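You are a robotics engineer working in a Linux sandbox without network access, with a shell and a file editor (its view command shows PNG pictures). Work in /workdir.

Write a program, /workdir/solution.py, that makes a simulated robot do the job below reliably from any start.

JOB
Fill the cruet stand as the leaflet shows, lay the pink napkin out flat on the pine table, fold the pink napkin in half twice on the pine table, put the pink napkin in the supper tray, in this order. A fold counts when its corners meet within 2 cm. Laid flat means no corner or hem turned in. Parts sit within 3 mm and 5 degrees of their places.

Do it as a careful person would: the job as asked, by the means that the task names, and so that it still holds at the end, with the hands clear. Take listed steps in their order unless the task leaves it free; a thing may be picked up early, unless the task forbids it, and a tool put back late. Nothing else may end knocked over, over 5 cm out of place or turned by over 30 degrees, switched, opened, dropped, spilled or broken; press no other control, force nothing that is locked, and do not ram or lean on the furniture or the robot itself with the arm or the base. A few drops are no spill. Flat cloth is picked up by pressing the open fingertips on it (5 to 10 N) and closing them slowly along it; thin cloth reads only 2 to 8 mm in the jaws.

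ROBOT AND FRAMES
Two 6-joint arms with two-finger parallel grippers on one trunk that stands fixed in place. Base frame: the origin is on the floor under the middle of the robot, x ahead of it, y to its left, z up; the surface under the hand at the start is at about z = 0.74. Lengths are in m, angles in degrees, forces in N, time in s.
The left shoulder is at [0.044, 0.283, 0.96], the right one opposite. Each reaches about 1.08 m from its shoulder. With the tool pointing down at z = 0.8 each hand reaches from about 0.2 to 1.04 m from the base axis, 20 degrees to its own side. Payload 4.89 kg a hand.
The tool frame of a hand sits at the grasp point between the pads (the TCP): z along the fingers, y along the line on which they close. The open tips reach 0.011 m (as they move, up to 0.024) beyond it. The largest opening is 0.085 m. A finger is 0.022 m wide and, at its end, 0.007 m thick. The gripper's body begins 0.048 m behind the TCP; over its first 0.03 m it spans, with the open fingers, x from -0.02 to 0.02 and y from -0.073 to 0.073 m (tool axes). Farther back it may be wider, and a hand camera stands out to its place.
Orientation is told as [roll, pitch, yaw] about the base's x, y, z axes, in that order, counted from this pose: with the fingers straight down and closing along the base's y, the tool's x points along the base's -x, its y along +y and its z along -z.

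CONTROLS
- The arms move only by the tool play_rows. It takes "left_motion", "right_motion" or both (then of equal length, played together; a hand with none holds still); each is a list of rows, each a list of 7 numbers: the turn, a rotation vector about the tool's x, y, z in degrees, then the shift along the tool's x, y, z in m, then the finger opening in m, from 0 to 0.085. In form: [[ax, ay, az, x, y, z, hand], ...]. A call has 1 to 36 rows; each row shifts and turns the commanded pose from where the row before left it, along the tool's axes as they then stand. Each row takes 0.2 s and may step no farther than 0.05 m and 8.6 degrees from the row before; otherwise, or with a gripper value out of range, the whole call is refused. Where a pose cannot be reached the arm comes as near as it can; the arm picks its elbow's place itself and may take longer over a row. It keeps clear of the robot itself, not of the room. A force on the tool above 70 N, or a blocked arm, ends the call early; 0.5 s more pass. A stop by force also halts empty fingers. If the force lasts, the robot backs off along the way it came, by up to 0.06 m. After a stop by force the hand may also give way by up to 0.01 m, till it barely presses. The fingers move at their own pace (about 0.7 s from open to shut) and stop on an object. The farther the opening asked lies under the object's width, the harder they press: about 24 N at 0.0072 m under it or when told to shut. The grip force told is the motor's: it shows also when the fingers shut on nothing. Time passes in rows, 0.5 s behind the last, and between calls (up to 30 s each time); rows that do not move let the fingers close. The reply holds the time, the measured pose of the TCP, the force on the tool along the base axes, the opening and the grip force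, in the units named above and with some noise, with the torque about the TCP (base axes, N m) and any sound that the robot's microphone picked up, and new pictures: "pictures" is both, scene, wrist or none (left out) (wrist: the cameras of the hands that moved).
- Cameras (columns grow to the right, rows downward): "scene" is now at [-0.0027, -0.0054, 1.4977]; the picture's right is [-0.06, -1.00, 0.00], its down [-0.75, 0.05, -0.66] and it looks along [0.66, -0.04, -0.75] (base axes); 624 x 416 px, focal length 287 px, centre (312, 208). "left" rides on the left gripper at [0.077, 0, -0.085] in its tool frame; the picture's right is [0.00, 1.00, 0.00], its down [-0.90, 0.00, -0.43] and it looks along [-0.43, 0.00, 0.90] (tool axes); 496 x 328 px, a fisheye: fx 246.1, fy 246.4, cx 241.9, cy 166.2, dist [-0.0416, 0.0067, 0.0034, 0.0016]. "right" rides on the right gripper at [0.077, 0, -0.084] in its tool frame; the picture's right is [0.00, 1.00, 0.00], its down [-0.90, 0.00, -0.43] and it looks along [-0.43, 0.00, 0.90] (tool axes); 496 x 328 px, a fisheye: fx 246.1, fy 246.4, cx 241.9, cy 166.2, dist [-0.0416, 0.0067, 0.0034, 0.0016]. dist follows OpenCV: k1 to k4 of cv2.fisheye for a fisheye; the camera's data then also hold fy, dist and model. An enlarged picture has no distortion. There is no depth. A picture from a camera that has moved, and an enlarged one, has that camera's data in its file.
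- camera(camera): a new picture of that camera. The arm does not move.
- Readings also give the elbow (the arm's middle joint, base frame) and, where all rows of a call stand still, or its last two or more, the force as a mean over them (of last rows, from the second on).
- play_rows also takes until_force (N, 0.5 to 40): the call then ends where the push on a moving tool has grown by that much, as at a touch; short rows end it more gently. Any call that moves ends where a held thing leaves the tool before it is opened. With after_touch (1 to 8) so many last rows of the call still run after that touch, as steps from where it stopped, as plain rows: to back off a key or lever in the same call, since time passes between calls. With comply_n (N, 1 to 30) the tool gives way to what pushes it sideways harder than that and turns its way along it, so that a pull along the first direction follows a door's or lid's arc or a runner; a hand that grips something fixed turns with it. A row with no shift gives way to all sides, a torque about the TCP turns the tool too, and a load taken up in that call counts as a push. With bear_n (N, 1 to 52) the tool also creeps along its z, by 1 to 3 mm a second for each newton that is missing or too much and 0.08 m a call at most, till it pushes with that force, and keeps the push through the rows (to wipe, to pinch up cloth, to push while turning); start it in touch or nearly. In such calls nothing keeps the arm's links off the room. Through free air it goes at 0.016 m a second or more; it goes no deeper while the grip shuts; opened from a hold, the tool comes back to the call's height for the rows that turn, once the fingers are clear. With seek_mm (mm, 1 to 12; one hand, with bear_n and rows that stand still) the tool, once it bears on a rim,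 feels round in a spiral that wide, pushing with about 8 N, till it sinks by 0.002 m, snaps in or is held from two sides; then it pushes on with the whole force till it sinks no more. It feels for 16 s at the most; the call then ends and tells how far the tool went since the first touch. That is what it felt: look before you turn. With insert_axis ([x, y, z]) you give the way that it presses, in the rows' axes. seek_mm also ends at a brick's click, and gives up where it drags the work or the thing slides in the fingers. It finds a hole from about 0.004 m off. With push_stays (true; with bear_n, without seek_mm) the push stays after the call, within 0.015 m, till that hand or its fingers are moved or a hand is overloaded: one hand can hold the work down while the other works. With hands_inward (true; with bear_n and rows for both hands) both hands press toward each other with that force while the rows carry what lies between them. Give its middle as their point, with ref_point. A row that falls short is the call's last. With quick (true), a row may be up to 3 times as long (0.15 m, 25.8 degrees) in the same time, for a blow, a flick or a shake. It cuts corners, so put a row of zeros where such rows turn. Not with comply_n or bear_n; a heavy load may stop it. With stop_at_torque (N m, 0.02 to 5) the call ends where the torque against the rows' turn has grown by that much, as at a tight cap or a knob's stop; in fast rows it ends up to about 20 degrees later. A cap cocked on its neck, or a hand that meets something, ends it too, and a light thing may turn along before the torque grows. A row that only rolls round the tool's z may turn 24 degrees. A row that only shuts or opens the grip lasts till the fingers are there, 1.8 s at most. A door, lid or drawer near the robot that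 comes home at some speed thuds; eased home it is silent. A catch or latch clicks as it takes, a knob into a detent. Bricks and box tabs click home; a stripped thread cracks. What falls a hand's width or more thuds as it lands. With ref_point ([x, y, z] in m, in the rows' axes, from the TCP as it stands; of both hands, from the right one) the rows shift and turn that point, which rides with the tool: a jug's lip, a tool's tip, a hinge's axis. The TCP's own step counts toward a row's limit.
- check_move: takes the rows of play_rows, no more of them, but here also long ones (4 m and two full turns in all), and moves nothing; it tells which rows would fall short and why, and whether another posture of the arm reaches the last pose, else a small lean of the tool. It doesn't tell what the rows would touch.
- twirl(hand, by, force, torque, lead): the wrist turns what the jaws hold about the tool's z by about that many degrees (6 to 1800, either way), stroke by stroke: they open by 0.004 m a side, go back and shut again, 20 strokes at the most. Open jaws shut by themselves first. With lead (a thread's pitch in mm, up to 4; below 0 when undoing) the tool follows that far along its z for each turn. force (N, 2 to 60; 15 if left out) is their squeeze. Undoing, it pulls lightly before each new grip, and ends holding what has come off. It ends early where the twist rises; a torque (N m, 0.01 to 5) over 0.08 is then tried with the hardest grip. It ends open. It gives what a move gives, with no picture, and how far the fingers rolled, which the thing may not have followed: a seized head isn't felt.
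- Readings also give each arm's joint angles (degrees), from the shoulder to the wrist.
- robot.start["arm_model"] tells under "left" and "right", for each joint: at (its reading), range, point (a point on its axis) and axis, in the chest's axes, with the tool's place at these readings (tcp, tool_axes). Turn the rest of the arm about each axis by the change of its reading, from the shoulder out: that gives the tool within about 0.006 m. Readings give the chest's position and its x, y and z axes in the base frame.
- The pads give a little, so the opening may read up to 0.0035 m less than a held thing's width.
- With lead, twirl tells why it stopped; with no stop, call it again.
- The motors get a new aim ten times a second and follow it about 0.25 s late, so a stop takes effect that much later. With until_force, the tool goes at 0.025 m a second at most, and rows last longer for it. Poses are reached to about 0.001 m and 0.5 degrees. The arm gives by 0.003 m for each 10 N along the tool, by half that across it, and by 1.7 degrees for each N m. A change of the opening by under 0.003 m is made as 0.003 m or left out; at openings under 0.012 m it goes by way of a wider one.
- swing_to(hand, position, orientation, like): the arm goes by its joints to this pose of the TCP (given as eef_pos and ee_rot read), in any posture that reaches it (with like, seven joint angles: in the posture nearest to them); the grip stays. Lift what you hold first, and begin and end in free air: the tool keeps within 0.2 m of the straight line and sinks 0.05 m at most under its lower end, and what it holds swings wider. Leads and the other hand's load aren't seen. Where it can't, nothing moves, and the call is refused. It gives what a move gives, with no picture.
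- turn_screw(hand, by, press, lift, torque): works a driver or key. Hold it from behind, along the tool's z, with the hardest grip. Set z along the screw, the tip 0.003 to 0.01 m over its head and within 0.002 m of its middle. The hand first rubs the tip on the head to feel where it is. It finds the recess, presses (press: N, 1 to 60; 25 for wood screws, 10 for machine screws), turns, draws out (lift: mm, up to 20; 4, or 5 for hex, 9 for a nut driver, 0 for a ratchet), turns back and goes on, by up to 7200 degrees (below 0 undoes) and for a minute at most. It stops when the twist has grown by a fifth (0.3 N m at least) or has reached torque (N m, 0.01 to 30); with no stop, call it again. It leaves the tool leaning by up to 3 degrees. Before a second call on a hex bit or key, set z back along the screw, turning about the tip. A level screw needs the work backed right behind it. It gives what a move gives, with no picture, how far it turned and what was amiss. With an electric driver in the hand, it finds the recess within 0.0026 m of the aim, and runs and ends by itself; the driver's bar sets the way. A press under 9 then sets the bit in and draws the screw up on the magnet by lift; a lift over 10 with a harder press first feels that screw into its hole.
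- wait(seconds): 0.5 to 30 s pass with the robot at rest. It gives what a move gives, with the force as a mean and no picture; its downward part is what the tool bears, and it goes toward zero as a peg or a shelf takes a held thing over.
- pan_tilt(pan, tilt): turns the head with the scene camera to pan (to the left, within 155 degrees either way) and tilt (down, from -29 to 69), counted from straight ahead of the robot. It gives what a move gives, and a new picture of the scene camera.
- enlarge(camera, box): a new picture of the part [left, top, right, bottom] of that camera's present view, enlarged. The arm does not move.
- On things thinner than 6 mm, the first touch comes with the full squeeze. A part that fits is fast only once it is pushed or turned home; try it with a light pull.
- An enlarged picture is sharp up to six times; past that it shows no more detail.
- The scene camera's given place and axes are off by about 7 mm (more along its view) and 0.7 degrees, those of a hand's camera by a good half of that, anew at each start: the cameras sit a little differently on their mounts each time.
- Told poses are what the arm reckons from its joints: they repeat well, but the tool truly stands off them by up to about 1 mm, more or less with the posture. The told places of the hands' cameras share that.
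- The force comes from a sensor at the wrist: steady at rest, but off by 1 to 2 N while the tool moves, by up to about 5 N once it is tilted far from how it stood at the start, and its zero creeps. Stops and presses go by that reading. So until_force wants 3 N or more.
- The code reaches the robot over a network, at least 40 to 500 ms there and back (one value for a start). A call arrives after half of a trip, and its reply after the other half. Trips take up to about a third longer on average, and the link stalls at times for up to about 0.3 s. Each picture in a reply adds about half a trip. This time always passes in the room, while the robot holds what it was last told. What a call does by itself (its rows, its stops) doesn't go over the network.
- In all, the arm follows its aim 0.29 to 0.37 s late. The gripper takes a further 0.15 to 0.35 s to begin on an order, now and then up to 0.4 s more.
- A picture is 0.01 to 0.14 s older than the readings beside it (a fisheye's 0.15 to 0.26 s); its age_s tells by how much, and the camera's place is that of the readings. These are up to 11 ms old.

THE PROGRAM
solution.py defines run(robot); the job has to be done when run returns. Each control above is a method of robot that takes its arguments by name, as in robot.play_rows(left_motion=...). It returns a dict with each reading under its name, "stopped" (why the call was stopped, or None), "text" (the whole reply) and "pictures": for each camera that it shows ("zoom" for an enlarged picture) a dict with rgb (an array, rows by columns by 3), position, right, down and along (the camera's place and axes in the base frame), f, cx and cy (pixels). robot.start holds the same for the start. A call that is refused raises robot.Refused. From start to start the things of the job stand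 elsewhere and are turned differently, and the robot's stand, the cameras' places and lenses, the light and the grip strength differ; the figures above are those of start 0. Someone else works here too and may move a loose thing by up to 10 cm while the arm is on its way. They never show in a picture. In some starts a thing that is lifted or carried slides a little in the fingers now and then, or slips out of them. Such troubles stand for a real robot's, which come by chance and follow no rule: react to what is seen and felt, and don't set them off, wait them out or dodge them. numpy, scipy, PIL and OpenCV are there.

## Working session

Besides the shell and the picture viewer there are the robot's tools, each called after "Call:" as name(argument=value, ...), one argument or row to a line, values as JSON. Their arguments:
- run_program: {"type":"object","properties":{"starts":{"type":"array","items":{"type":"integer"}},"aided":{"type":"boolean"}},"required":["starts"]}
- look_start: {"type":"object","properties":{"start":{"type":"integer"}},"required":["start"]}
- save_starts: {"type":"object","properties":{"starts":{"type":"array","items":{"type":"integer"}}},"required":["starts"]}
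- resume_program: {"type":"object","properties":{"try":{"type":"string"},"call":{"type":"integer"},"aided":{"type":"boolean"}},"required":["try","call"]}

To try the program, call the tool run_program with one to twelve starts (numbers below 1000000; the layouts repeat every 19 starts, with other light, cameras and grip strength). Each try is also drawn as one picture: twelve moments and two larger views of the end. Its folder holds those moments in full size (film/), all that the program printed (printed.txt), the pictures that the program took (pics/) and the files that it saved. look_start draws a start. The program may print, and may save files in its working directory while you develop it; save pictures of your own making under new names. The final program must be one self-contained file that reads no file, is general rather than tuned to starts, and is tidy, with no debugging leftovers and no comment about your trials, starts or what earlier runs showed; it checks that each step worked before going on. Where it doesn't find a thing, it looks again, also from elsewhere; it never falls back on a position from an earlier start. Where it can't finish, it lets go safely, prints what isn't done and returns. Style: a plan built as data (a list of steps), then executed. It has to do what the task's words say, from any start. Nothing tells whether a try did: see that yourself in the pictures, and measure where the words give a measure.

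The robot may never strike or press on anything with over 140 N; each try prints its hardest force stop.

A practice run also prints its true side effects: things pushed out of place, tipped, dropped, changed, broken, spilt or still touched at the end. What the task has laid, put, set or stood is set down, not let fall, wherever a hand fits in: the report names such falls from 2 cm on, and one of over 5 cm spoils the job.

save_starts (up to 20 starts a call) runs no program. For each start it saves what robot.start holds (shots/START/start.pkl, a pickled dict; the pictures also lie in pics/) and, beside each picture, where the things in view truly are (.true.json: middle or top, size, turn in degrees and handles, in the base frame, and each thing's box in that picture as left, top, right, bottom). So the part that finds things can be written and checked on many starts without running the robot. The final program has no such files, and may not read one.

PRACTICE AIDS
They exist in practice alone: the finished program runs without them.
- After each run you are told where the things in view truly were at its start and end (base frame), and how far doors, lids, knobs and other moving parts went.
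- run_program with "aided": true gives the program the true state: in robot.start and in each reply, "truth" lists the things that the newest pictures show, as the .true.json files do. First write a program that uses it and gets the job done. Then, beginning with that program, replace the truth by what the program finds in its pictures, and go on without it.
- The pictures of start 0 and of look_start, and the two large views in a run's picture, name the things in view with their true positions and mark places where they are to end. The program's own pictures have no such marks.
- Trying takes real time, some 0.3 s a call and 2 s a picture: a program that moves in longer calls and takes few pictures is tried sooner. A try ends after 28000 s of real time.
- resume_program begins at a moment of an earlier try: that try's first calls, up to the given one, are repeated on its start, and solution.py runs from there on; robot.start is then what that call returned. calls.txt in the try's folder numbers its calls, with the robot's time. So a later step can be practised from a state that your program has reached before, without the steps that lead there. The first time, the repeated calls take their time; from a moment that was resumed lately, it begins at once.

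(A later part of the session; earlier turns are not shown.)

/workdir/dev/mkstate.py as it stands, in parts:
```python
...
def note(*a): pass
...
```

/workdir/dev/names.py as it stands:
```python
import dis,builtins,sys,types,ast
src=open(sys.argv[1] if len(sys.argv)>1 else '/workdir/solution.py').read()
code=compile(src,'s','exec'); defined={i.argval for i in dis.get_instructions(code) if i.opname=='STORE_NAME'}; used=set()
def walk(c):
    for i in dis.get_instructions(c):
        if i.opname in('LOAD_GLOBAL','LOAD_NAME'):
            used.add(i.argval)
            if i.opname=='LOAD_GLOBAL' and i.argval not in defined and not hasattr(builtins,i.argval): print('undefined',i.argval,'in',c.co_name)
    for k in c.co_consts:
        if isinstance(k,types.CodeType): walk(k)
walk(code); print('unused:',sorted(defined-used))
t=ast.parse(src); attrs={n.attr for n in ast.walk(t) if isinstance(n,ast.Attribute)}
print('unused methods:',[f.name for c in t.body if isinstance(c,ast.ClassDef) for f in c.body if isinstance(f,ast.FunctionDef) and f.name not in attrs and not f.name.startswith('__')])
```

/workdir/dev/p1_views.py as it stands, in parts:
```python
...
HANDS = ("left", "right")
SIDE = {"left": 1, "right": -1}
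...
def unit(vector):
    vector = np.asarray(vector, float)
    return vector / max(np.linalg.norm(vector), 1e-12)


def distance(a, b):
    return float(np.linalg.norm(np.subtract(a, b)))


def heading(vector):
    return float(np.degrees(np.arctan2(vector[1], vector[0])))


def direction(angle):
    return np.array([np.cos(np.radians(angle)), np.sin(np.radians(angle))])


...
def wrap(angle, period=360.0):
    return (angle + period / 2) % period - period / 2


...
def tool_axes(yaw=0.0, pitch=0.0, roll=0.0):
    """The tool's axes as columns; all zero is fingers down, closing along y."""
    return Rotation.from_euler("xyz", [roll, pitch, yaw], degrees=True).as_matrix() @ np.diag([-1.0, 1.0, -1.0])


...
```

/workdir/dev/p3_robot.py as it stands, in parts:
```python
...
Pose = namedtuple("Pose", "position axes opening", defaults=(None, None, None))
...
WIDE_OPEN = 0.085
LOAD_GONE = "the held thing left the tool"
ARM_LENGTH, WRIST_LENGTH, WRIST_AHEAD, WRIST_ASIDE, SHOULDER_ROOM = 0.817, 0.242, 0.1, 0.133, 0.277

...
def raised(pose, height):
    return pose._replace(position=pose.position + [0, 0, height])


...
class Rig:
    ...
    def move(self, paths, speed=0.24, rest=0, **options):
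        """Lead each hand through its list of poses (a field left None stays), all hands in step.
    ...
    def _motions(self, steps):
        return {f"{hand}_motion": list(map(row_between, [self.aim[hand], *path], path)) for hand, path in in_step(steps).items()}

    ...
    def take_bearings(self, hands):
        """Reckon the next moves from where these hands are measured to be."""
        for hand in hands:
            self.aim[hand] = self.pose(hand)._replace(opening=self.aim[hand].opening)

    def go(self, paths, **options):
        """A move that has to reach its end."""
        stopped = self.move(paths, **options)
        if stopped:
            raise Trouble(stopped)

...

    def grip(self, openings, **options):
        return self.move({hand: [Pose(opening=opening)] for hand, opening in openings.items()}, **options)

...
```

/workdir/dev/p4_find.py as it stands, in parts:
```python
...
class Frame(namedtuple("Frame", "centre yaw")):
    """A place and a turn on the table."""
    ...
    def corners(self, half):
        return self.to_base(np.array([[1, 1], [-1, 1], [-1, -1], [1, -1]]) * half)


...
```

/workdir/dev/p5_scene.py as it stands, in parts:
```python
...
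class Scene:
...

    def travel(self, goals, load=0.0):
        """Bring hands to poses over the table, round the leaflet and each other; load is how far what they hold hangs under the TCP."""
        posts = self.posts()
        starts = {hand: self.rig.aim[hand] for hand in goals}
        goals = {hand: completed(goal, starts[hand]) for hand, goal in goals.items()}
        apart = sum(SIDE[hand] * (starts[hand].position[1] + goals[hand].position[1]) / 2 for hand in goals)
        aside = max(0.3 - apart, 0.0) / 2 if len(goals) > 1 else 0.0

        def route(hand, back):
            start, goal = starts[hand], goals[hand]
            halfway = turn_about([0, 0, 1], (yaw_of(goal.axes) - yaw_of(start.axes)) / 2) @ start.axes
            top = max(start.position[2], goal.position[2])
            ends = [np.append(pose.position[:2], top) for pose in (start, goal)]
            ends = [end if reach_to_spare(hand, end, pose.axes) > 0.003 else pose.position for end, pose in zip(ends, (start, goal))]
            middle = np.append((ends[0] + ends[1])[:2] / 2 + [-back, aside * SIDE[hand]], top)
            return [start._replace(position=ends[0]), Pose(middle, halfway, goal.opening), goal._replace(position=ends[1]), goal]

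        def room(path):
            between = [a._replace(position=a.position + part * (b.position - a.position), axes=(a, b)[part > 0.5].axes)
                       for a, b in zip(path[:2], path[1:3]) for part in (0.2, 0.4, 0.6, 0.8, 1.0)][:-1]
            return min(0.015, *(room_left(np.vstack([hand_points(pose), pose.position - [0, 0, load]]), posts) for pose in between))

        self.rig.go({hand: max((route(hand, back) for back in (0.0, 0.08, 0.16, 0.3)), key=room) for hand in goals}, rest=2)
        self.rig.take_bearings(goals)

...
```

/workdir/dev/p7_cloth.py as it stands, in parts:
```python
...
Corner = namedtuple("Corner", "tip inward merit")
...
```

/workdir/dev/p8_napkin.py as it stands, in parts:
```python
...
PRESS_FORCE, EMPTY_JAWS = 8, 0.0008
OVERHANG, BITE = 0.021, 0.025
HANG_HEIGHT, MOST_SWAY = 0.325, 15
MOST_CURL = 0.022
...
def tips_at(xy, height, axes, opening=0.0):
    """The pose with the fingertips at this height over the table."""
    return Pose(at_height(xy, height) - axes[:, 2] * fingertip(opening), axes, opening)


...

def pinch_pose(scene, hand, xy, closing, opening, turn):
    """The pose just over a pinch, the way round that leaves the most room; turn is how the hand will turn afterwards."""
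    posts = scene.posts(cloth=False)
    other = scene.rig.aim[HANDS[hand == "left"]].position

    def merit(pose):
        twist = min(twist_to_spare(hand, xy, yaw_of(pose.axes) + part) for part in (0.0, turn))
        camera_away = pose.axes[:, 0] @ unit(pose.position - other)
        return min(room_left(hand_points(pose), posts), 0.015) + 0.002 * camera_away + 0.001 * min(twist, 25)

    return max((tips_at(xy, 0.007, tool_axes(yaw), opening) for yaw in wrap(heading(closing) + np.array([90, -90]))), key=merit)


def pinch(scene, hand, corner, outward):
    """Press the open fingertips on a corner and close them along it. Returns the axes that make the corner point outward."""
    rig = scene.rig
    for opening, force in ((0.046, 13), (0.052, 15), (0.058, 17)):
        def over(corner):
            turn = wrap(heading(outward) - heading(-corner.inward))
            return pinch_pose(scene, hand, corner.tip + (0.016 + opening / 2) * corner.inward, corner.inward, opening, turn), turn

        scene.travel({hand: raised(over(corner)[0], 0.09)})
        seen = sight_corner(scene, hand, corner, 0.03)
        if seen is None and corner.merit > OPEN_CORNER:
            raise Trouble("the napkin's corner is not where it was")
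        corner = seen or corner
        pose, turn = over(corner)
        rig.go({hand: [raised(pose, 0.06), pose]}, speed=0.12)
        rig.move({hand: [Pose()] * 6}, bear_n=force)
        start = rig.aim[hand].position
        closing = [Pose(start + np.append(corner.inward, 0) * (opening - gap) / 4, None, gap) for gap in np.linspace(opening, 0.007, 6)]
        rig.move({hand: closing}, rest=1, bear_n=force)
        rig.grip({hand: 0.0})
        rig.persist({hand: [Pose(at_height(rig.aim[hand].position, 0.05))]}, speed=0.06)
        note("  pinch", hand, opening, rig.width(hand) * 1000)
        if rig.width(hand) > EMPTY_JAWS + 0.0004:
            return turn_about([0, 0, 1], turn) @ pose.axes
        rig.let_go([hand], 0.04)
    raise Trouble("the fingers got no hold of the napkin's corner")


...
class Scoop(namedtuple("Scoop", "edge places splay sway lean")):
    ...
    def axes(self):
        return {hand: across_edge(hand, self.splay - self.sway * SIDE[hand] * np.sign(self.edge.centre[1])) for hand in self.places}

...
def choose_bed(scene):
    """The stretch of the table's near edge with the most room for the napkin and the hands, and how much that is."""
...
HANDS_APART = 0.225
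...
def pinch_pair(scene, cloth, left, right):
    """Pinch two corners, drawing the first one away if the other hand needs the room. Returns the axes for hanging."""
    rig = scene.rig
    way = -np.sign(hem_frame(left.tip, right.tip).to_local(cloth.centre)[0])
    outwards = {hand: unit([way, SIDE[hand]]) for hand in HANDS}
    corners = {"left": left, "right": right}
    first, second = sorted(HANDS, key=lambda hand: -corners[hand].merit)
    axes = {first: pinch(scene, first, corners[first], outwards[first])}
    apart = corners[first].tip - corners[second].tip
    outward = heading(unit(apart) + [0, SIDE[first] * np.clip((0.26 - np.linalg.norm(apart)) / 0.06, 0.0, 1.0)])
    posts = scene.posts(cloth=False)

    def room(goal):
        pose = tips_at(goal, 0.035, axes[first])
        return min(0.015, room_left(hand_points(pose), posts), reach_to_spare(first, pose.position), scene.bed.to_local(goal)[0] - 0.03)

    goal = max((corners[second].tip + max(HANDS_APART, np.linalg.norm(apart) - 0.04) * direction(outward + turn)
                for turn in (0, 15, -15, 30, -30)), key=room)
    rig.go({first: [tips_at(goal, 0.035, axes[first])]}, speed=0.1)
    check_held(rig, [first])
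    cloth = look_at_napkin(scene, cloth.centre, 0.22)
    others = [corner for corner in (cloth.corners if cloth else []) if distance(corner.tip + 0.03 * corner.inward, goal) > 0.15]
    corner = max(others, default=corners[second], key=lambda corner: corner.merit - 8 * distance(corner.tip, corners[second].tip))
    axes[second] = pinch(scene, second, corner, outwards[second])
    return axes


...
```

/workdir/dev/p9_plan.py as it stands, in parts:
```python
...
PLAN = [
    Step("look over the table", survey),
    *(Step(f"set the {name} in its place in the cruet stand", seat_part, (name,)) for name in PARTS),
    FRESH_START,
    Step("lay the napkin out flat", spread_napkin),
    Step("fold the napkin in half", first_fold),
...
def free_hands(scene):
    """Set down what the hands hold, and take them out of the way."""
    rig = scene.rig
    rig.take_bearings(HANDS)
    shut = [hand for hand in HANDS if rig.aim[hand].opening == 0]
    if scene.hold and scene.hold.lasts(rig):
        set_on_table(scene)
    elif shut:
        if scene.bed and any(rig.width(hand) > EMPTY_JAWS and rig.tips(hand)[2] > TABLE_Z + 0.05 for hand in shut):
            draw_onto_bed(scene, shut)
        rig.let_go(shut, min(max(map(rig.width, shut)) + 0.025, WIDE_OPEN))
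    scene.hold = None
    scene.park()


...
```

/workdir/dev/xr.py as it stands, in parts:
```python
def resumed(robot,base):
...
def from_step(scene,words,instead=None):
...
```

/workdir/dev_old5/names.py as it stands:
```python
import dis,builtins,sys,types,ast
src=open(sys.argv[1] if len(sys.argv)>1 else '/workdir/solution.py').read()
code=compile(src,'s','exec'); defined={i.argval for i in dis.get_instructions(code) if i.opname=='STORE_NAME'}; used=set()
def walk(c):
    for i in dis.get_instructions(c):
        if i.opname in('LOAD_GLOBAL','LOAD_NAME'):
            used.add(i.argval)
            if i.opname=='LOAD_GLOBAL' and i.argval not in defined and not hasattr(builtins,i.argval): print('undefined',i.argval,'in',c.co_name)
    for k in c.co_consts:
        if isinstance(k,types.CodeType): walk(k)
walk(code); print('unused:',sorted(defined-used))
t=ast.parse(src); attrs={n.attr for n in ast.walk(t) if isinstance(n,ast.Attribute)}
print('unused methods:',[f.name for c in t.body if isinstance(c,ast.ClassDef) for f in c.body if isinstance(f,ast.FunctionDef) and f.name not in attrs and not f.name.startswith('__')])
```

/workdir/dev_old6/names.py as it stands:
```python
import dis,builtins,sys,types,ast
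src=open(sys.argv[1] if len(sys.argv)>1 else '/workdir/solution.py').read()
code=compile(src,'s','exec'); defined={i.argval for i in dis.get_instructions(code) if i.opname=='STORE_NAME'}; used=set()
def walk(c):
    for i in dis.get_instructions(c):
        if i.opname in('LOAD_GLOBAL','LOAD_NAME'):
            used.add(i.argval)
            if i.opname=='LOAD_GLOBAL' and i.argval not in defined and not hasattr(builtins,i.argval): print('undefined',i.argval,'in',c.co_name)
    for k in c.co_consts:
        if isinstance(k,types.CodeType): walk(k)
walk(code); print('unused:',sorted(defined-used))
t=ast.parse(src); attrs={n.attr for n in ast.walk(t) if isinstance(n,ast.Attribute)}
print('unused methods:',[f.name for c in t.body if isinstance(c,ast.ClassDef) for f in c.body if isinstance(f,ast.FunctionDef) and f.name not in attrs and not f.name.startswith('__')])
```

```bash
cd /workdir; grep -v "moment\|chest\|head pan\|grip_force\|mean force" runs/063_start200/log.txt | cut -c1-600
```

```text
[0 0s sim0] cwd /workdir/runs/063_start200
[4 748s sim452] bed Frame(centre=array([ 0.4005, -0.1299]), yaw=np.float64(-0.06228039135601482))
[4 748s sim452] clock: 451.9
left_eef_pos: [0.4972, -0.2103, 0.7924]
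left_ee_rot: [0.0, 0.1, -134.5]
left_contact_force: [-0.2, 0.2, 0.0]
left_gripper_width: 0.002
left_joint angles: [45.2, 49.0, 0.0, 72.4, 121.3, 90.1, -89.3]
left_elbow: [0.281, 0.1873, 1.239]
right_eef_pos: [0.4799, -0.5107, 0.9607]
right_ee_rot: [-0.4, -0.1, 45.0]
right_contact_force: [0.2, 0.5, -0.3]
right_gripper_width: 0.0508
right_joint angles: [-30.4, -5.5, 0.0, 123.0, 117.9, 90.0, -75.4]
right_elbow: [0.028, -0.3929, 1.3829]
[5 752s sim452] CLOTH area 0.1906 open 0.46 top 0.791 [[544, -49, 1], [480, -213, 2], [633, -268, 2], [642, -66, 19]] gaps [176, 236, 101, 163, 219, 203]
[7 782s sim462] GOAL {'right': (array([ 0.6035, -0.2446,  0.8579]), -128.65980825409008)} 
CHECK right hand would fall short: row 26 (row 26: the arm would meet the other arm; short by 0.03 m and 0.0 degrees; no clear posture reaches the last pose from here; it does with the tool turned by [9.0, 12.0, 0.0] degrees about the base axes) 
TEXT clock: 461.5
left_eef_pos: [0.4972, -0.2103, 0.7925]
left_ee_rot: [0.0, 0.1, -134.5]
left_contact_force: [-0.2, 0.4, -0.1]
left_gripper_width: 0.002
left_joint angles: [45.2, 49.0, 0.0, 72.4, 121.3, 90.1, -89.3]
left_elbow: [0.281, 0.1873, 1.239]
right_eef_pos: [0.6033, -0.2444, 0.8879]
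right_ee_rot: [-0.4, -0.3, -128.4]
right_contact_force: [-0.4, -0.2, 0.4]
right_gripper_width: 0.0455
right_joint angles: [4.3, 19.3, 0.0, 106.7, 125.4, 90.0, 132.7]
right_elbow: [0.199, -0.402, 1.3611]
right hand out of reach, approached as far as the arm can: row 26 (row 26: the arm would meet the other arm; short by 0.03 m and 0.0 degrees)
right joints allow a turn about the tool's z of: [40.0, -80.0]
[7 782s sim462] trouble the right hand fell short
[11 796s sim465] GOAL {'left': (array([ 0.4972, -0.2103,  0.8265]), -134.5)} 
CHECK left hand would fall short: row 1, 2, 3 (row 1: the arm would meet the other arm; short by 0.011 m and 0.0 degrees; no clear posture reaches the last pose from here; it does with the tool turned by [-11.0, -11.0, 0.0] degrees about the base axes) 
TEXT clock: 465.2
left_eef_pos: [0.4972, -0.2103, 0.7924]
left_ee_rot: [0.0, 0.1, -134.8]
left_contact_force: [0.0, 0.1, -0.3]
left_gripper_width: 0.0273
left_joint angles: [45.2, 49.0, 0.0, 72.4, 121.3, 90.1, -89.6]
left_elbow: [0.281, 0.1873, 1.239]
left hand out of reach, approached as far as the arm can: row 1 (row 1: the arm would meet the other arm; short by 0.011 m and 0.0 degrees)
right_eef_pos: [0.6033, -0.2445, 0.888]
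right_ee_rot: [-0.4, -0.3, -128.4]
right_contact_force: [-0.2, 0.0, 0.3]
right_gripper_width: 0.0455
right_joint angles: [4.3, 19.2, 0.0, 106.7, 125.4, 90.0, 132.7]
right_elbow: [0.199, -0.402, 1.3611]
left joints allow a turn about the tool's z of: [80.0, -260.0]
[11 796s sim465] trouble the left hand fell short
[13 801s sim467] GOAL {'left': (array([ 0.4972, -0.2103,  0.9   ]), -134.8), 'right': (array([ 0.6033, -0.2445,  0.9   ]), -128.40209441955827)} 
CHECK left hand would fall short: row 1, 2, 3 (row 1: the arm would meet the other arm; short by 0.036 m and 0.0 degrees; no clear posture reaches the last pose from here; it does with the tool turned by [-11.0, -11.0, 0.0] degrees about the base axes) 
TEXT clock: 466.8
left_eef_pos: [0.4972, -0.2103, 0.7925]
left_ee_rot: [0.0, 0.1, -134.8]
left_contact_force: [0.4, 0.4, -0.1]
left_gripper_width: 0.0273
left_joint angles: [45.2, 49.0, 0.0, 72.4, 121.3, 90.1, -89.6]
left_elbow: [0.281, 0.1873, 1.239]
left hand out of reach, approached as far as the arm can: row 1 (row 1: the arm would meet the other arm; short by 0.036 m and 0.0 degrees)
right_eef_pos: [0.6032, -0.2446, 0.892]
right_ee_rot: [-0.1, -0.1, -128.8]
right_contact_force: [-0.4, -0.1, -0.4]
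right_gripper_width: 0.0455
right_joint angles: [4.3, 18.8, 0.0, 106.8, 125.5, 90.0, 133.2]
right_elbow: [0.1961, -0.403, 1.3619]
left joints allow a turn about the tool's z of: [80.0, -260.0]
right joints allow a turn about the tool's z of: [40.0, -80.0]
[15 808s sim468] GOAL {'left': (array([0.4 , 0.54, 1.1 ]), -0.0), 'right': (array([ 0.4 , -0.54,  1.1 ]), -0.0)} 
CHECK left hand would fall short: row 1, 2, 3, 4, 5, 6, 7 (row 1: the arm would meet the other arm; short by 0.021 m and 0.0 degrees; another posture of the arm reaches the last pose) 
TEXT clock: 468.5
left_eef_pos: [0.4968, -0.2099, 0.8157]
left_ee_rot: [0.0, 0.1, -134.8]
left_contact_force: [-0.1, -0.1, -0.1]
left_gripper_width: 0.0273
left_joint angles: [45.2, 47.3, 0.0, 71.7, 119.0, 90.1, -89.6]
left_elbow: [0.2749, 0.1929, 1.2479]
left hand out of reach, approached as far as the arm can: row 1 (row 1: the arm would meet the other arm; short by 0.021 m and 0.0 degrees)
right_eef_pos: [0.6032, -0.2445, 0.9213]
right_ee_rot: [-0.1, -0.1, -128.8]
right_contact_force: [-0.3, 0.3, -0.5]
right_gripper_width: 0.0455
right_joint angles: [4.3, 16.5, 0.0, 104.8, 121.2, 90.0, 133.1]
right_elbow: [0.1799, -0.404, 1.3669]
left joints allow a turn about the tool's z of: [80.0, -260.0]
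right joints allow a turn about the tool's z of: [40.0, -80.0]
[15 808s sim468] trouble the left hand fell short
[17 812s sim471] left None
[19 815s sim473] right None
[19 815s sim473] END
```

```bash
cd /workdir; python3 - <<'E'
def sub(f,a,b):
    s=open(f).read(); assert s.count(a)==1,(f,a,s.count(a)); open(f,'w').write(s.replace(a,b))
sub('dev/p3_robot.py','''LOAD_GONE = "the held thing left the tool"
''','''LOAD_GONE, ARMS_MEET = "the held thing left the tool", "would meet the other arm"
''')
sub('dev/p3_robot.py','''    def grip(self, openings, **options):''','''    def draw_apart(self):
        """If the last move fell short because the arms were in each other's way, take the hands away from each other."""
        if ARMS_MEET in self.reading["text"]:
            left, right = (self.aim[hand].position for hand in HANDS)
            away = 0.05 * unit((left - right) * [1, 1, 0] + [0, 0.15, 0])
            self.move({hand: [Pose(self.aim[hand].position + SIDE[hand] * away + [0, 0, 0.01])] for hand in HANDS}, until_force=8)

    def grip(self, openings, **options):''')
sub('dev/p9_plan.py','''    rig.take_bearings(HANDS)
    shut =''','''    rig.take_bearings(HANDS)
    rig.draw_apart()
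    shut =''')
sub('dev/p5_scene.py','''    def travel(self, goals, load=0.0):
        """Bring hands to poses over the table, round the leaflet and each other; load is how far what they hold hangs under the TCP."""
''','''    def routes(self, goals, load=0.0):
        """The hands' ways to poses over the table, round the leaflet and each other; load is how far what they hold hangs under the TCP."""
''')
sub('dev/p5_scene.py','''        self.rig.go({hand: max((route(hand, back) for back in (0.0, 0.08, 0.16, 0.3)), key=room) for hand in goals}, rest=2)
''','''        return {hand: max((route(hand, back) for back in (0.0, 0.08, 0.16, 0.3)), key=room) for hand in goals}

    def travel(self, goals, load=0.0):
        self.rig.go(self.routes(goals, load), rest=2)
''')
sub('dev/p8_napkin.py','''def pinch_pose(scene, hand, xy, closing, opening, turn):
    """The pose just over a pinch, the way round that leaves the most room; turn is how the hand will turn afterwards."""
    posts = scene.posts(cloth=False)
''','''def pinch_pose(scene, hand, corner, outward, opening):
    """The pose just over a corner, the way round that leaves the most room, and the turn that then makes the corner point outward."""
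    xy, turn = corner.tip + (0.016 + opening / 2) * corner.inward, wrap(heading(outward) - heading(-corner.inward))
    posts = scene.posts(cloth=False)
''')
sub('dev/p8_napkin.py','''    return max((tips_at(xy, 0.007, tool_axes(yaw), opening) for yaw in wrap(heading(closing) + np.array([90, -90]))), key=merit)
''','''    return max((tips_at(xy, 0.007, tool_axes(heading(corner.inward) + way), opening) for way in (90, -90)), key=merit), turn
''')
sub('dev/p8_napkin.py','''    for opening, force in ((0.046, 13), (0.052, 15), (0.058, 17)):
        def over(corner):
            turn = wrap(heading(outward) - heading(-corner.inward))
            return pinch_pose(scene, hand, corner.tip + (0.016 + opening / 2) * corner.inward, corner.inward, opening, turn), turn

        scene.travel({hand: raised(over(corner)[0], 0.09)})
''','''    for opening, force in PINCHES:
        scene.travel({hand: raised(pinch_pose(scene, hand, corner, outward, opening)[0], 0.09)})
''')
sub('dev/p8_napkin.py','''        pose, turn = over(corner)
''','''        pose, turn = pinch_pose(scene, hand, corner, outward, opening)
''')
sub('dev/p8_napkin.py','''OVERHANG, BITE = 0.021, 0.025
''','''PINCHES = ((0.046, 13), (0.052, 15), (0.058, 17))       # the opening and the press of each try at a corner
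OVERHANG, BITE = 0.021, 0.025
''')
sub('dev/p8_napkin.py','''    goal = max((corners[second].tip + max(HANDS_APART, np.linalg.norm(apart) - 0.04) * direction(outward + turn)
                for turn in (0, 15, -15, 30, -30)), key=room)
''','''    def leaves_way_free(goal):
        return room(goal) > 0 and rig.reaches([{first: tips_at(goal, 0.035, axes[first]), second: pose} for pose in arrival])

    next_pinch, _ = pinch_pose(scene, second, corners[second], outwards[second], PINCHES[0][0])
    arrival = scene.routes({second: raised(next_pinch, 0.09)})[second] + [next_pinch]
    goals = sorted((corners[second].tip + max(HANDS_APART, np.linalg.norm(apart) - 0.04) * direction(outward + turn)
                    for turn in (0, 15, -15, 30, -30, 45, -45, 60, -60)), key=lambda goal: -room(goal))
    goal = next(filter(leaves_way_free, goals), goals[0])
    note("  first hand to", goal, [distance(goal, other) for other in goals].index(0.0), room(goal))
''')
E
cat > dev/x16.py <<'E'
def _run(robot):
    scene=resumed(robot,'062_start200'); rig=scene.rig
    scene.tray_home=scene.tray; scene.tray=Frame(np.array([0.735,-0.452]),20.0); scene.bed=choose_bed(scene)[0]; note('bed',scene.bed)
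    rig.aim['left']=rig.aim['left']._replace(opening=0.0)
    corner=Corner(np.array([0.634,-0.269]),unit([-1,0.8]),0.3)
    _r=rig.reaches
    def reaches(steps):
        t=rig.robot.check_move(**rig._motions(steps))['text']; note('  check',t[:200]); return 'every row is in reach' in t
    rig.reaches=reaches
    del PLAN[9:]
    from_step(scene,'lay the napkin out flat',lambda scene: pinch(scene,'right',corner,unit([1,-1])))
E
sh dev/mk.sh dev/xr.py dev/x16.py; python3 dev/names.py
```

```text
undefined FRESH_START in <module>
undefined FRESH_START in carry_out
undefined FRESH_START in from_step
unused: ['__doc__', 'jaws', 'snapshot']
unused methods: []
```

Call:
resume_program(
  try="062_start200",
  call=218,
  aided=true,
)

```text
start 200: the program ran to its end; ended at 678 s after 102 calls; force stops 0; side effects: none; picture: runs/064_start200/film.png
truly, at the start (base frame, m): cruet stand middle [0.786, 0.172, 0.779], turned -93.0 degrees; salt pot middle [0.529, 0.266, 0.773], turned 67.0 degrees; pepper pot middle [0.682, 0.272, 0.773], turned 39.0 degrees; vinegar bottle middle [0.487, 0.14, 0.789], turned -157.0 degrees; oil bottle middle [0.584, 0.035, 0.789], turned 106.0 degrees; mustard pot middle [0.519, 0.354, 0.761], turned -43.0 degrees; mustard lid middle [0.499, 0.064, 0.753], turned -114.0 degrees; pink napkin middle [0.618, -0.11, 0.759], its own corners [[0.664, -0.044, 0.741], [0.677, -0.149, 0.741], [0.505, -0.168, 0.741], [0.518, -0.013, 0.741]], 29% lying open; pine table top [0.75, -0.07, 0.74], turned -90.0 degrees; supper tray top [0.736, -0.369, 0.744], turned -69.0 degrees; supper tray middle [0.736, -0.369, 0.749], turned -69.0 degrees
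truly, at the end (base frame, m): cruet stand middle [0.786, 0.172, 0.779], turned -93.0 degrees; salt pot middle [0.788, 0.27, 0.781], turned 67.0 degrees; pepper pot middle [0.786, 0.225, 0.781], turned -27.0 degrees; vinegar bottle middle [0.783, 0.176, 0.797], turned -157.0 degrees; oil bottle middle [0.78, 0.127, 0.797], turned 151.0 degrees; mustard pot middle [0.778, 0.074, 0.769], turned 7.0 degrees; mustard lid middle [0.778, 0.074, 0.796], turned -34.0 degrees; pink napkin middle [0.572, -0.132, 0.741], its own corners [[0.729, 0.027, 0.741], [0.733, -0.286, 0.741], [0.418, -0.285, 0.741], [0.418, 0.016, 0.749]], 99% lying open; pine table top [0.75, -0.07, 0.74], turned -90.0 degrees; supper tray top [0.735, -0.452, 0.744], turned -70.0 degrees
Could not lay the napkin out flat: the right hand fell short.
undone []
```

```bash
cd /workdir; grep -v "  find\|  stand \|  tray " runs/064_start200/log.txt | cut -c1-260
```

```text
[0 0s sim0] cwd /workdir/runs/064_start200
[4 16s sim452] bed Frame(centre=array([ 0.4005, -0.1299]), yaw=np.float64(-0.06228039135601482))
[4 16s sim452] STEP look over the table
[4 16s sim452] STEP set the salt pot in its place in the cruet stand
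[4 16s sim452] STEP set the pepper pot in its place in the cruet stand
[4 16s sim452] STEP set the vinegar bottle in its place in the cruet stand
[4 16s sim452] STEP set the oil bottle in its place in the cruet stand
[4 16s sim452] STEP set the mustard pot in its place in the cruet stand
[4 16s sim452] STEP set the mustard lid in its place in the cruet stand
[4 16s sim452] STEP make room for the napkin
[4 16s sim452] STEP lay the napkin out flat
[5 42s sim460] PRINT Could not lay the napkin out flat: the right hand fell short.
[5 42s sim460] STEP lay the napkin out flat
[16 89s sim483] CLOTH area 0.5244 open 0.47 top 0.777 [[549, -36, 1], [438, -152, 1], [591, -265, 2], [644, -70, 18]] gaps [161, 233, 102, 190, 222, 203]
[16 89s sim483]   shape? 0 [221, 242, 236, 159] [19, 30] 23
[16 89s sim483]   shape? 0 [221, 242, 236, 159] [19, 30] 23
[16 89s sim483]   front Frame(centre=array([ 0.5017, -0.2432]), yaw=57.585501579796215) 0.1352 0.4849 False 0
[16 89s sim483]   pair (Corner(tip=array([ 0.5508, -0.0159]), inward=array([ 0.4475, -0.8943]), merit=0.15618718967603526), Corner(tip=array([ 0.4376, -0.1459]), inward=array([ 0.7723, -0.6352]), merit=0.2148071456646364))
[18 96s sim488]   corner seen-expected [0, 2] true-expected [[0, -6, 1]]
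[23 143s sim500]   pinch right 0.046 2.9
[24 146s sim500]   check every row is in reach
[24 146s sim500]   first hand to [ 0.4719 -0.2266] 0 0.015
[25 162s sim503]   held [('right', 0.0029)]
[26 164s sim503] CLOTH area 0.3104 open 0.45 top 0.792 [[501, -68, 1], [470, -243, 1], [600, -286, 3], [601, -83, 19]] gaps [178, 239, 103, 137, 208, 204]
[28 190s sim509]   corner seen-expected [-8, 1] true-expected [[2, -20, 1]]
[33 283s sim524]   pinch left 0.046 2
[34 306s sim528]   held [('left', 0.002), ('right', 0.0029)]
[35 321s sim530]   stop stopped in row 7 (right hand): the force on the tool changed by as much as was asked; the commanded pose now lies on the row's line, as far along as the tool got []
[35 321s sim530]   taut 0.1562
[35 321s sim530]   held [('left', 0.002), ('right', 0.0029)]
[36 323s sim530]   check every row is in reach
[38 373s sim538]   held [('left', 0.002), ('right', 0.0029)]
[38 373s sim538]   lean 20
[43 396s sim548] CLOTH area 0.5641 open 0.5 top 0.776 [[612, -41, 3], [708, -237, 3], [522, -231, 1], [643, 42, 3]] gaps [218, 210, 89, 186, 286, 299]
[43 396s sim548]   shape? 0 [452, 304, 116, 204] [40, 62] 105
[43 396s sim548]   shape? 0 [452, 304, 116, 204] [40, 62] 105
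[43 396s sim548]   front Frame(centre=array([ 0.5728, -0.0951]), yaw=-19.930943111085) 0.234 0.5215 False 0
[43 396s sim548]   pair (Corner(tip=array([0.6448, 0.0442]), inward=array([-0.0842, -0.9964]), merit=0.5755805681392203), Corner(tip=array([ 0.5193, -0.229 ]), inward=array([0.9124, 0.4093]), merit=0.8680616234253126))
[45 402s sim554]   corner seen-expected [3, -2] true-expected [[3, -2, 1]]
[50 431s sim564]   pinch right 0.046 1.5
[51 433s sim564]   check every row is in reach
[51 433s sim564]   first hand to [ 0.536  -0.1926] 0 0.015
[52 440s sim566]   held [('right', 0.0015)]
[53 444s sim566] CLOTH area 0.3115 open 0.46 top 0.781 [[594, -43, 3], [656, -247, 2], [524, -203, 27], [632, 39, 3]] gaps [213, 176, 90, 141, 287, 266]
[55 463s sim571]   corner seen-expected [-1, 0] true-expected [[-2, -2, 3]]
[60 509s sim583]   pinch left 0.046 2
[61 531s sim587]   held [('left', 0.002), ('right', 0.0015)]
[62 540s sim589]   stop stopped in row 7 (left hand): the force on the tool changed by as much as was asked; the commanded pose now lies on the row's line, as far along as the tool got []
[62 540s sim589]   taut 0.2085
[62 540s sim589]   held [('left', 0.002), ('right', 0.0015)]
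[63 542s sim589]   check every row is in reach
[65 578s sim597]   held [('left', 0.002), ('right', 0.0015)]
[65 578s sim597]   lean 20
[70 603s sim608] CLOTH area 0.9448 open 0.84 top 0.766 [[519, 103, 1], [420, -192, 1], [719, -274, 8], [689, -13, 1]] gaps [311, 427, 206, 310, 323, 263]
[76 619s sim614] CLOTH area 0.9446 open 0.84 top 0.766 [[519, 103, 1], [420, -192, 1], [719, -274, 8], [689, -13, 1]] gaps [311, 427, 206, 310, 323, 263]
[76 619s sim614]   shape? 0 [408, 314, 215, 284] [28, 55] 73
[76 619s sim614]   shape? 0 [408, 314, 215, 284] [28, 55] 73
[76 619s sim614]   front Frame(centre=array([ 0.4679, -0.043 ]), yaw=-18.61275157082551) 0.256 0.8734 False 0
[78 630s sim624] CLOTH area 0.6423 open 0.84 top 0.766 [[519, 103, 1], [420, -192, 1], [719, -274, 8], [689, -13, 1]] gaps [311, 427, 206, 310, 323, 263]
[78 630s sim624]   beside 0
[84 663s sim635]   check right hand would fall short: row 2, 3 (row 2: the arm would meet the robot's body; short by 0.057 m and 1.0 degrees; another posture of the arm reaches the last pose)
[85 664s sim635]   check every row is in reach
[90 690s sim647]   TRUE scooped -30 5 [[391, 20, 28], [391, -281, 26], [687, -272, 13], [580, -30, 1]] gaps [301, 416, 197, 296, 315, 265] top 0.768 tips [[403, -2, 7], [403, -257, 7]]
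[90 690s sim647]   held [('left', 0.0015), ('right', 0.0015)]
[91 706s sim651]   held [('left', 0.0015), ('right', 0.0015)]
[92 718s sim654]   stop stopped in row 12 (left hand): the force on the tool changed by as much as was asked; the commanded pose now lies on the row's line, as far along as the tool got []
[92 718s sim654]   taut 0.2645
[92 718s sim654]   held [('left', 0.0015), ('right', 0.0015)]
[93 721s sim654]   check every row is in reach
[95 759s sim662]   held [('left', 0.0015), ('right', 0.0015)]
[95 759s sim662]   lean 30
[100 776s sim671] CLOTH area 1.09 open 0.99 top 0.749 [[729, 27, 1], [733, -286, 1], [418, -285, 1], [418, 16, 9]] gaps [313, 441, 311, 315, 436, 301]
[100 776s sim671]   shape? 0 [308, 315, 312, 315] [3, 7] 10
[100 776s sim671] PRINT undone []
[102 781s sim677] END
```

```bash
cd /workdir && python3 dev/final.py && python3 dev/names.py; wc -l solution.py; awk 'length>140' solution.py | wc -l; cp solution.py final_v2.py; diff final_v1.py final_v2.py | head -200
```

```text
2414 lines; longest 140
unused: ['__doc__', 'run']
unused methods: []
2414 solution.py
0
291c291
< LOAD_GONE = "the held thing left the tool"
---
> LOAD_GONE, ARMS_MEET = "the held thing left the tool", "would meet the other arm"
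451a452,458
>     def draw_apart(self):
>         """If the last move fell short because the arms were in each other's way, take the hands away from each other."""
>         if ARMS_MEET in self.reading["text"]:
>             left, right = (self.aim[hand].position for hand in HANDS)
>             away = 0.05 * unit((left - right) * [1, 1, 0] + [0, 0.15, 0])
>             self.move({hand: [Pose(self.aim[hand].position + SIDE[hand] * away + [0, 0, 0.01])] for hand in HANDS}, until_force=8)
> 
1082,1083c1089,1090
<     def travel(self, goals, load=0.0):
<         """Bring hands to poses over the table, round the leaflet and each other; load is how far what they hold hangs under the TCP."""
---
>     def routes(self, goals, load=0.0):
>         """The hands' ways to poses over the table, round the leaflet and each other; load is how far what they hold hangs under the TCP."""
1104c1111,1114
<         self.rig.go({hand: max((route(hand, back) for back in (0.0, 0.08, 0.16, 0.3)), key=room) for hand in goals}, rest=2)
---
>         return {hand: max((route(hand, back) for back in (0.0, 0.08, 0.16, 0.3)), key=room) for hand in goals}
> 
>     def travel(self, goals, load=0.0):
>         self.rig.go(self.routes(goals, load), rest=2)
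1722a1733
> PINCHES = ((0.046, 13), (0.052, 15), (0.058, 17))       # the opening and the press of each try at a corner
1770,1771c1781,1783
< def pinch_pose(scene, hand, xy, closing, opening, turn):
<     """The pose just over a pinch, the way round that leaves the most room; turn is how the hand will turn afterwards."""
---
> def pinch_pose(scene, hand, corner, outward, opening):
>     """The pose just over a corner, the way round that leaves the most room, and the turn that then makes the corner point outward."""
>     xy, turn = corner.tip + (0.016 + opening / 2) * corner.inward, wrap(heading(outward) - heading(-corner.inward))
1780c1792
<     return max((tips_at(xy, 0.007, tool_axes(yaw), opening) for yaw in wrap(heading(closing) + np.array([90, -90]))), key=merit)
---
>     return max((tips_at(xy, 0.007, tool_axes(heading(corner.inward) + way), opening) for way in (90, -90)), key=merit), turn
1786,1791c1798,1799
<     for opening, force in ((0.046, 13), (0.052, 15), (0.058, 17)):
<         def over(corner):
<             turn = wrap(heading(outward) - heading(-corner.inward))
<             return pinch_pose(scene, hand, corner.tip + (0.016 + opening / 2) * corner.inward, corner.inward, opening, turn), turn
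< 
<         scene.travel({hand: raised(over(corner)[0], 0.09)})
---
>     for opening, force in PINCHES:
>         scene.travel({hand: raised(pinch_pose(scene, hand, corner, outward, opening)[0], 0.09)})
1796c1804
<         pose, turn = over(corner)
---
>         pose, turn = pinch_pose(scene, hand, corner, outward, opening)
2068,2069c2076,2083
<     goal = max((corners[second].tip + max(HANDS_APART, np.linalg.norm(apart) - 0.04) * direction(outward + turn)
<                 for turn in (0, 15, -15, 30, -30)), key=room)
---
>     def leaves_way_free(goal):
>         return room(goal) > 0 and rig.reaches([{first: tips_at(goal, 0.035, axes[first]), second: pose} for pose in arrival])
> 
>     next_pinch, _ = pinch_pose(scene, second, corners[second], outwards[second], PINCHES[0][0])
>     arrival = scene.routes({second: raised(next_pinch, 0.09)})[second] + [next_pinch]
>     goals = sorted((corners[second].tip + max(HANDS_APART, np.linalg.norm(apart) - 0.04) * direction(outward + turn)
>                     for turn in (0, 15, -15, 30, -30, 45, -45, 60, -60)), key=lambda goal: -room(goal))
>     goal = next(filter(leaves_way_free, goals), goals[0])
2360a2375
>     rig.draw_apart()
```

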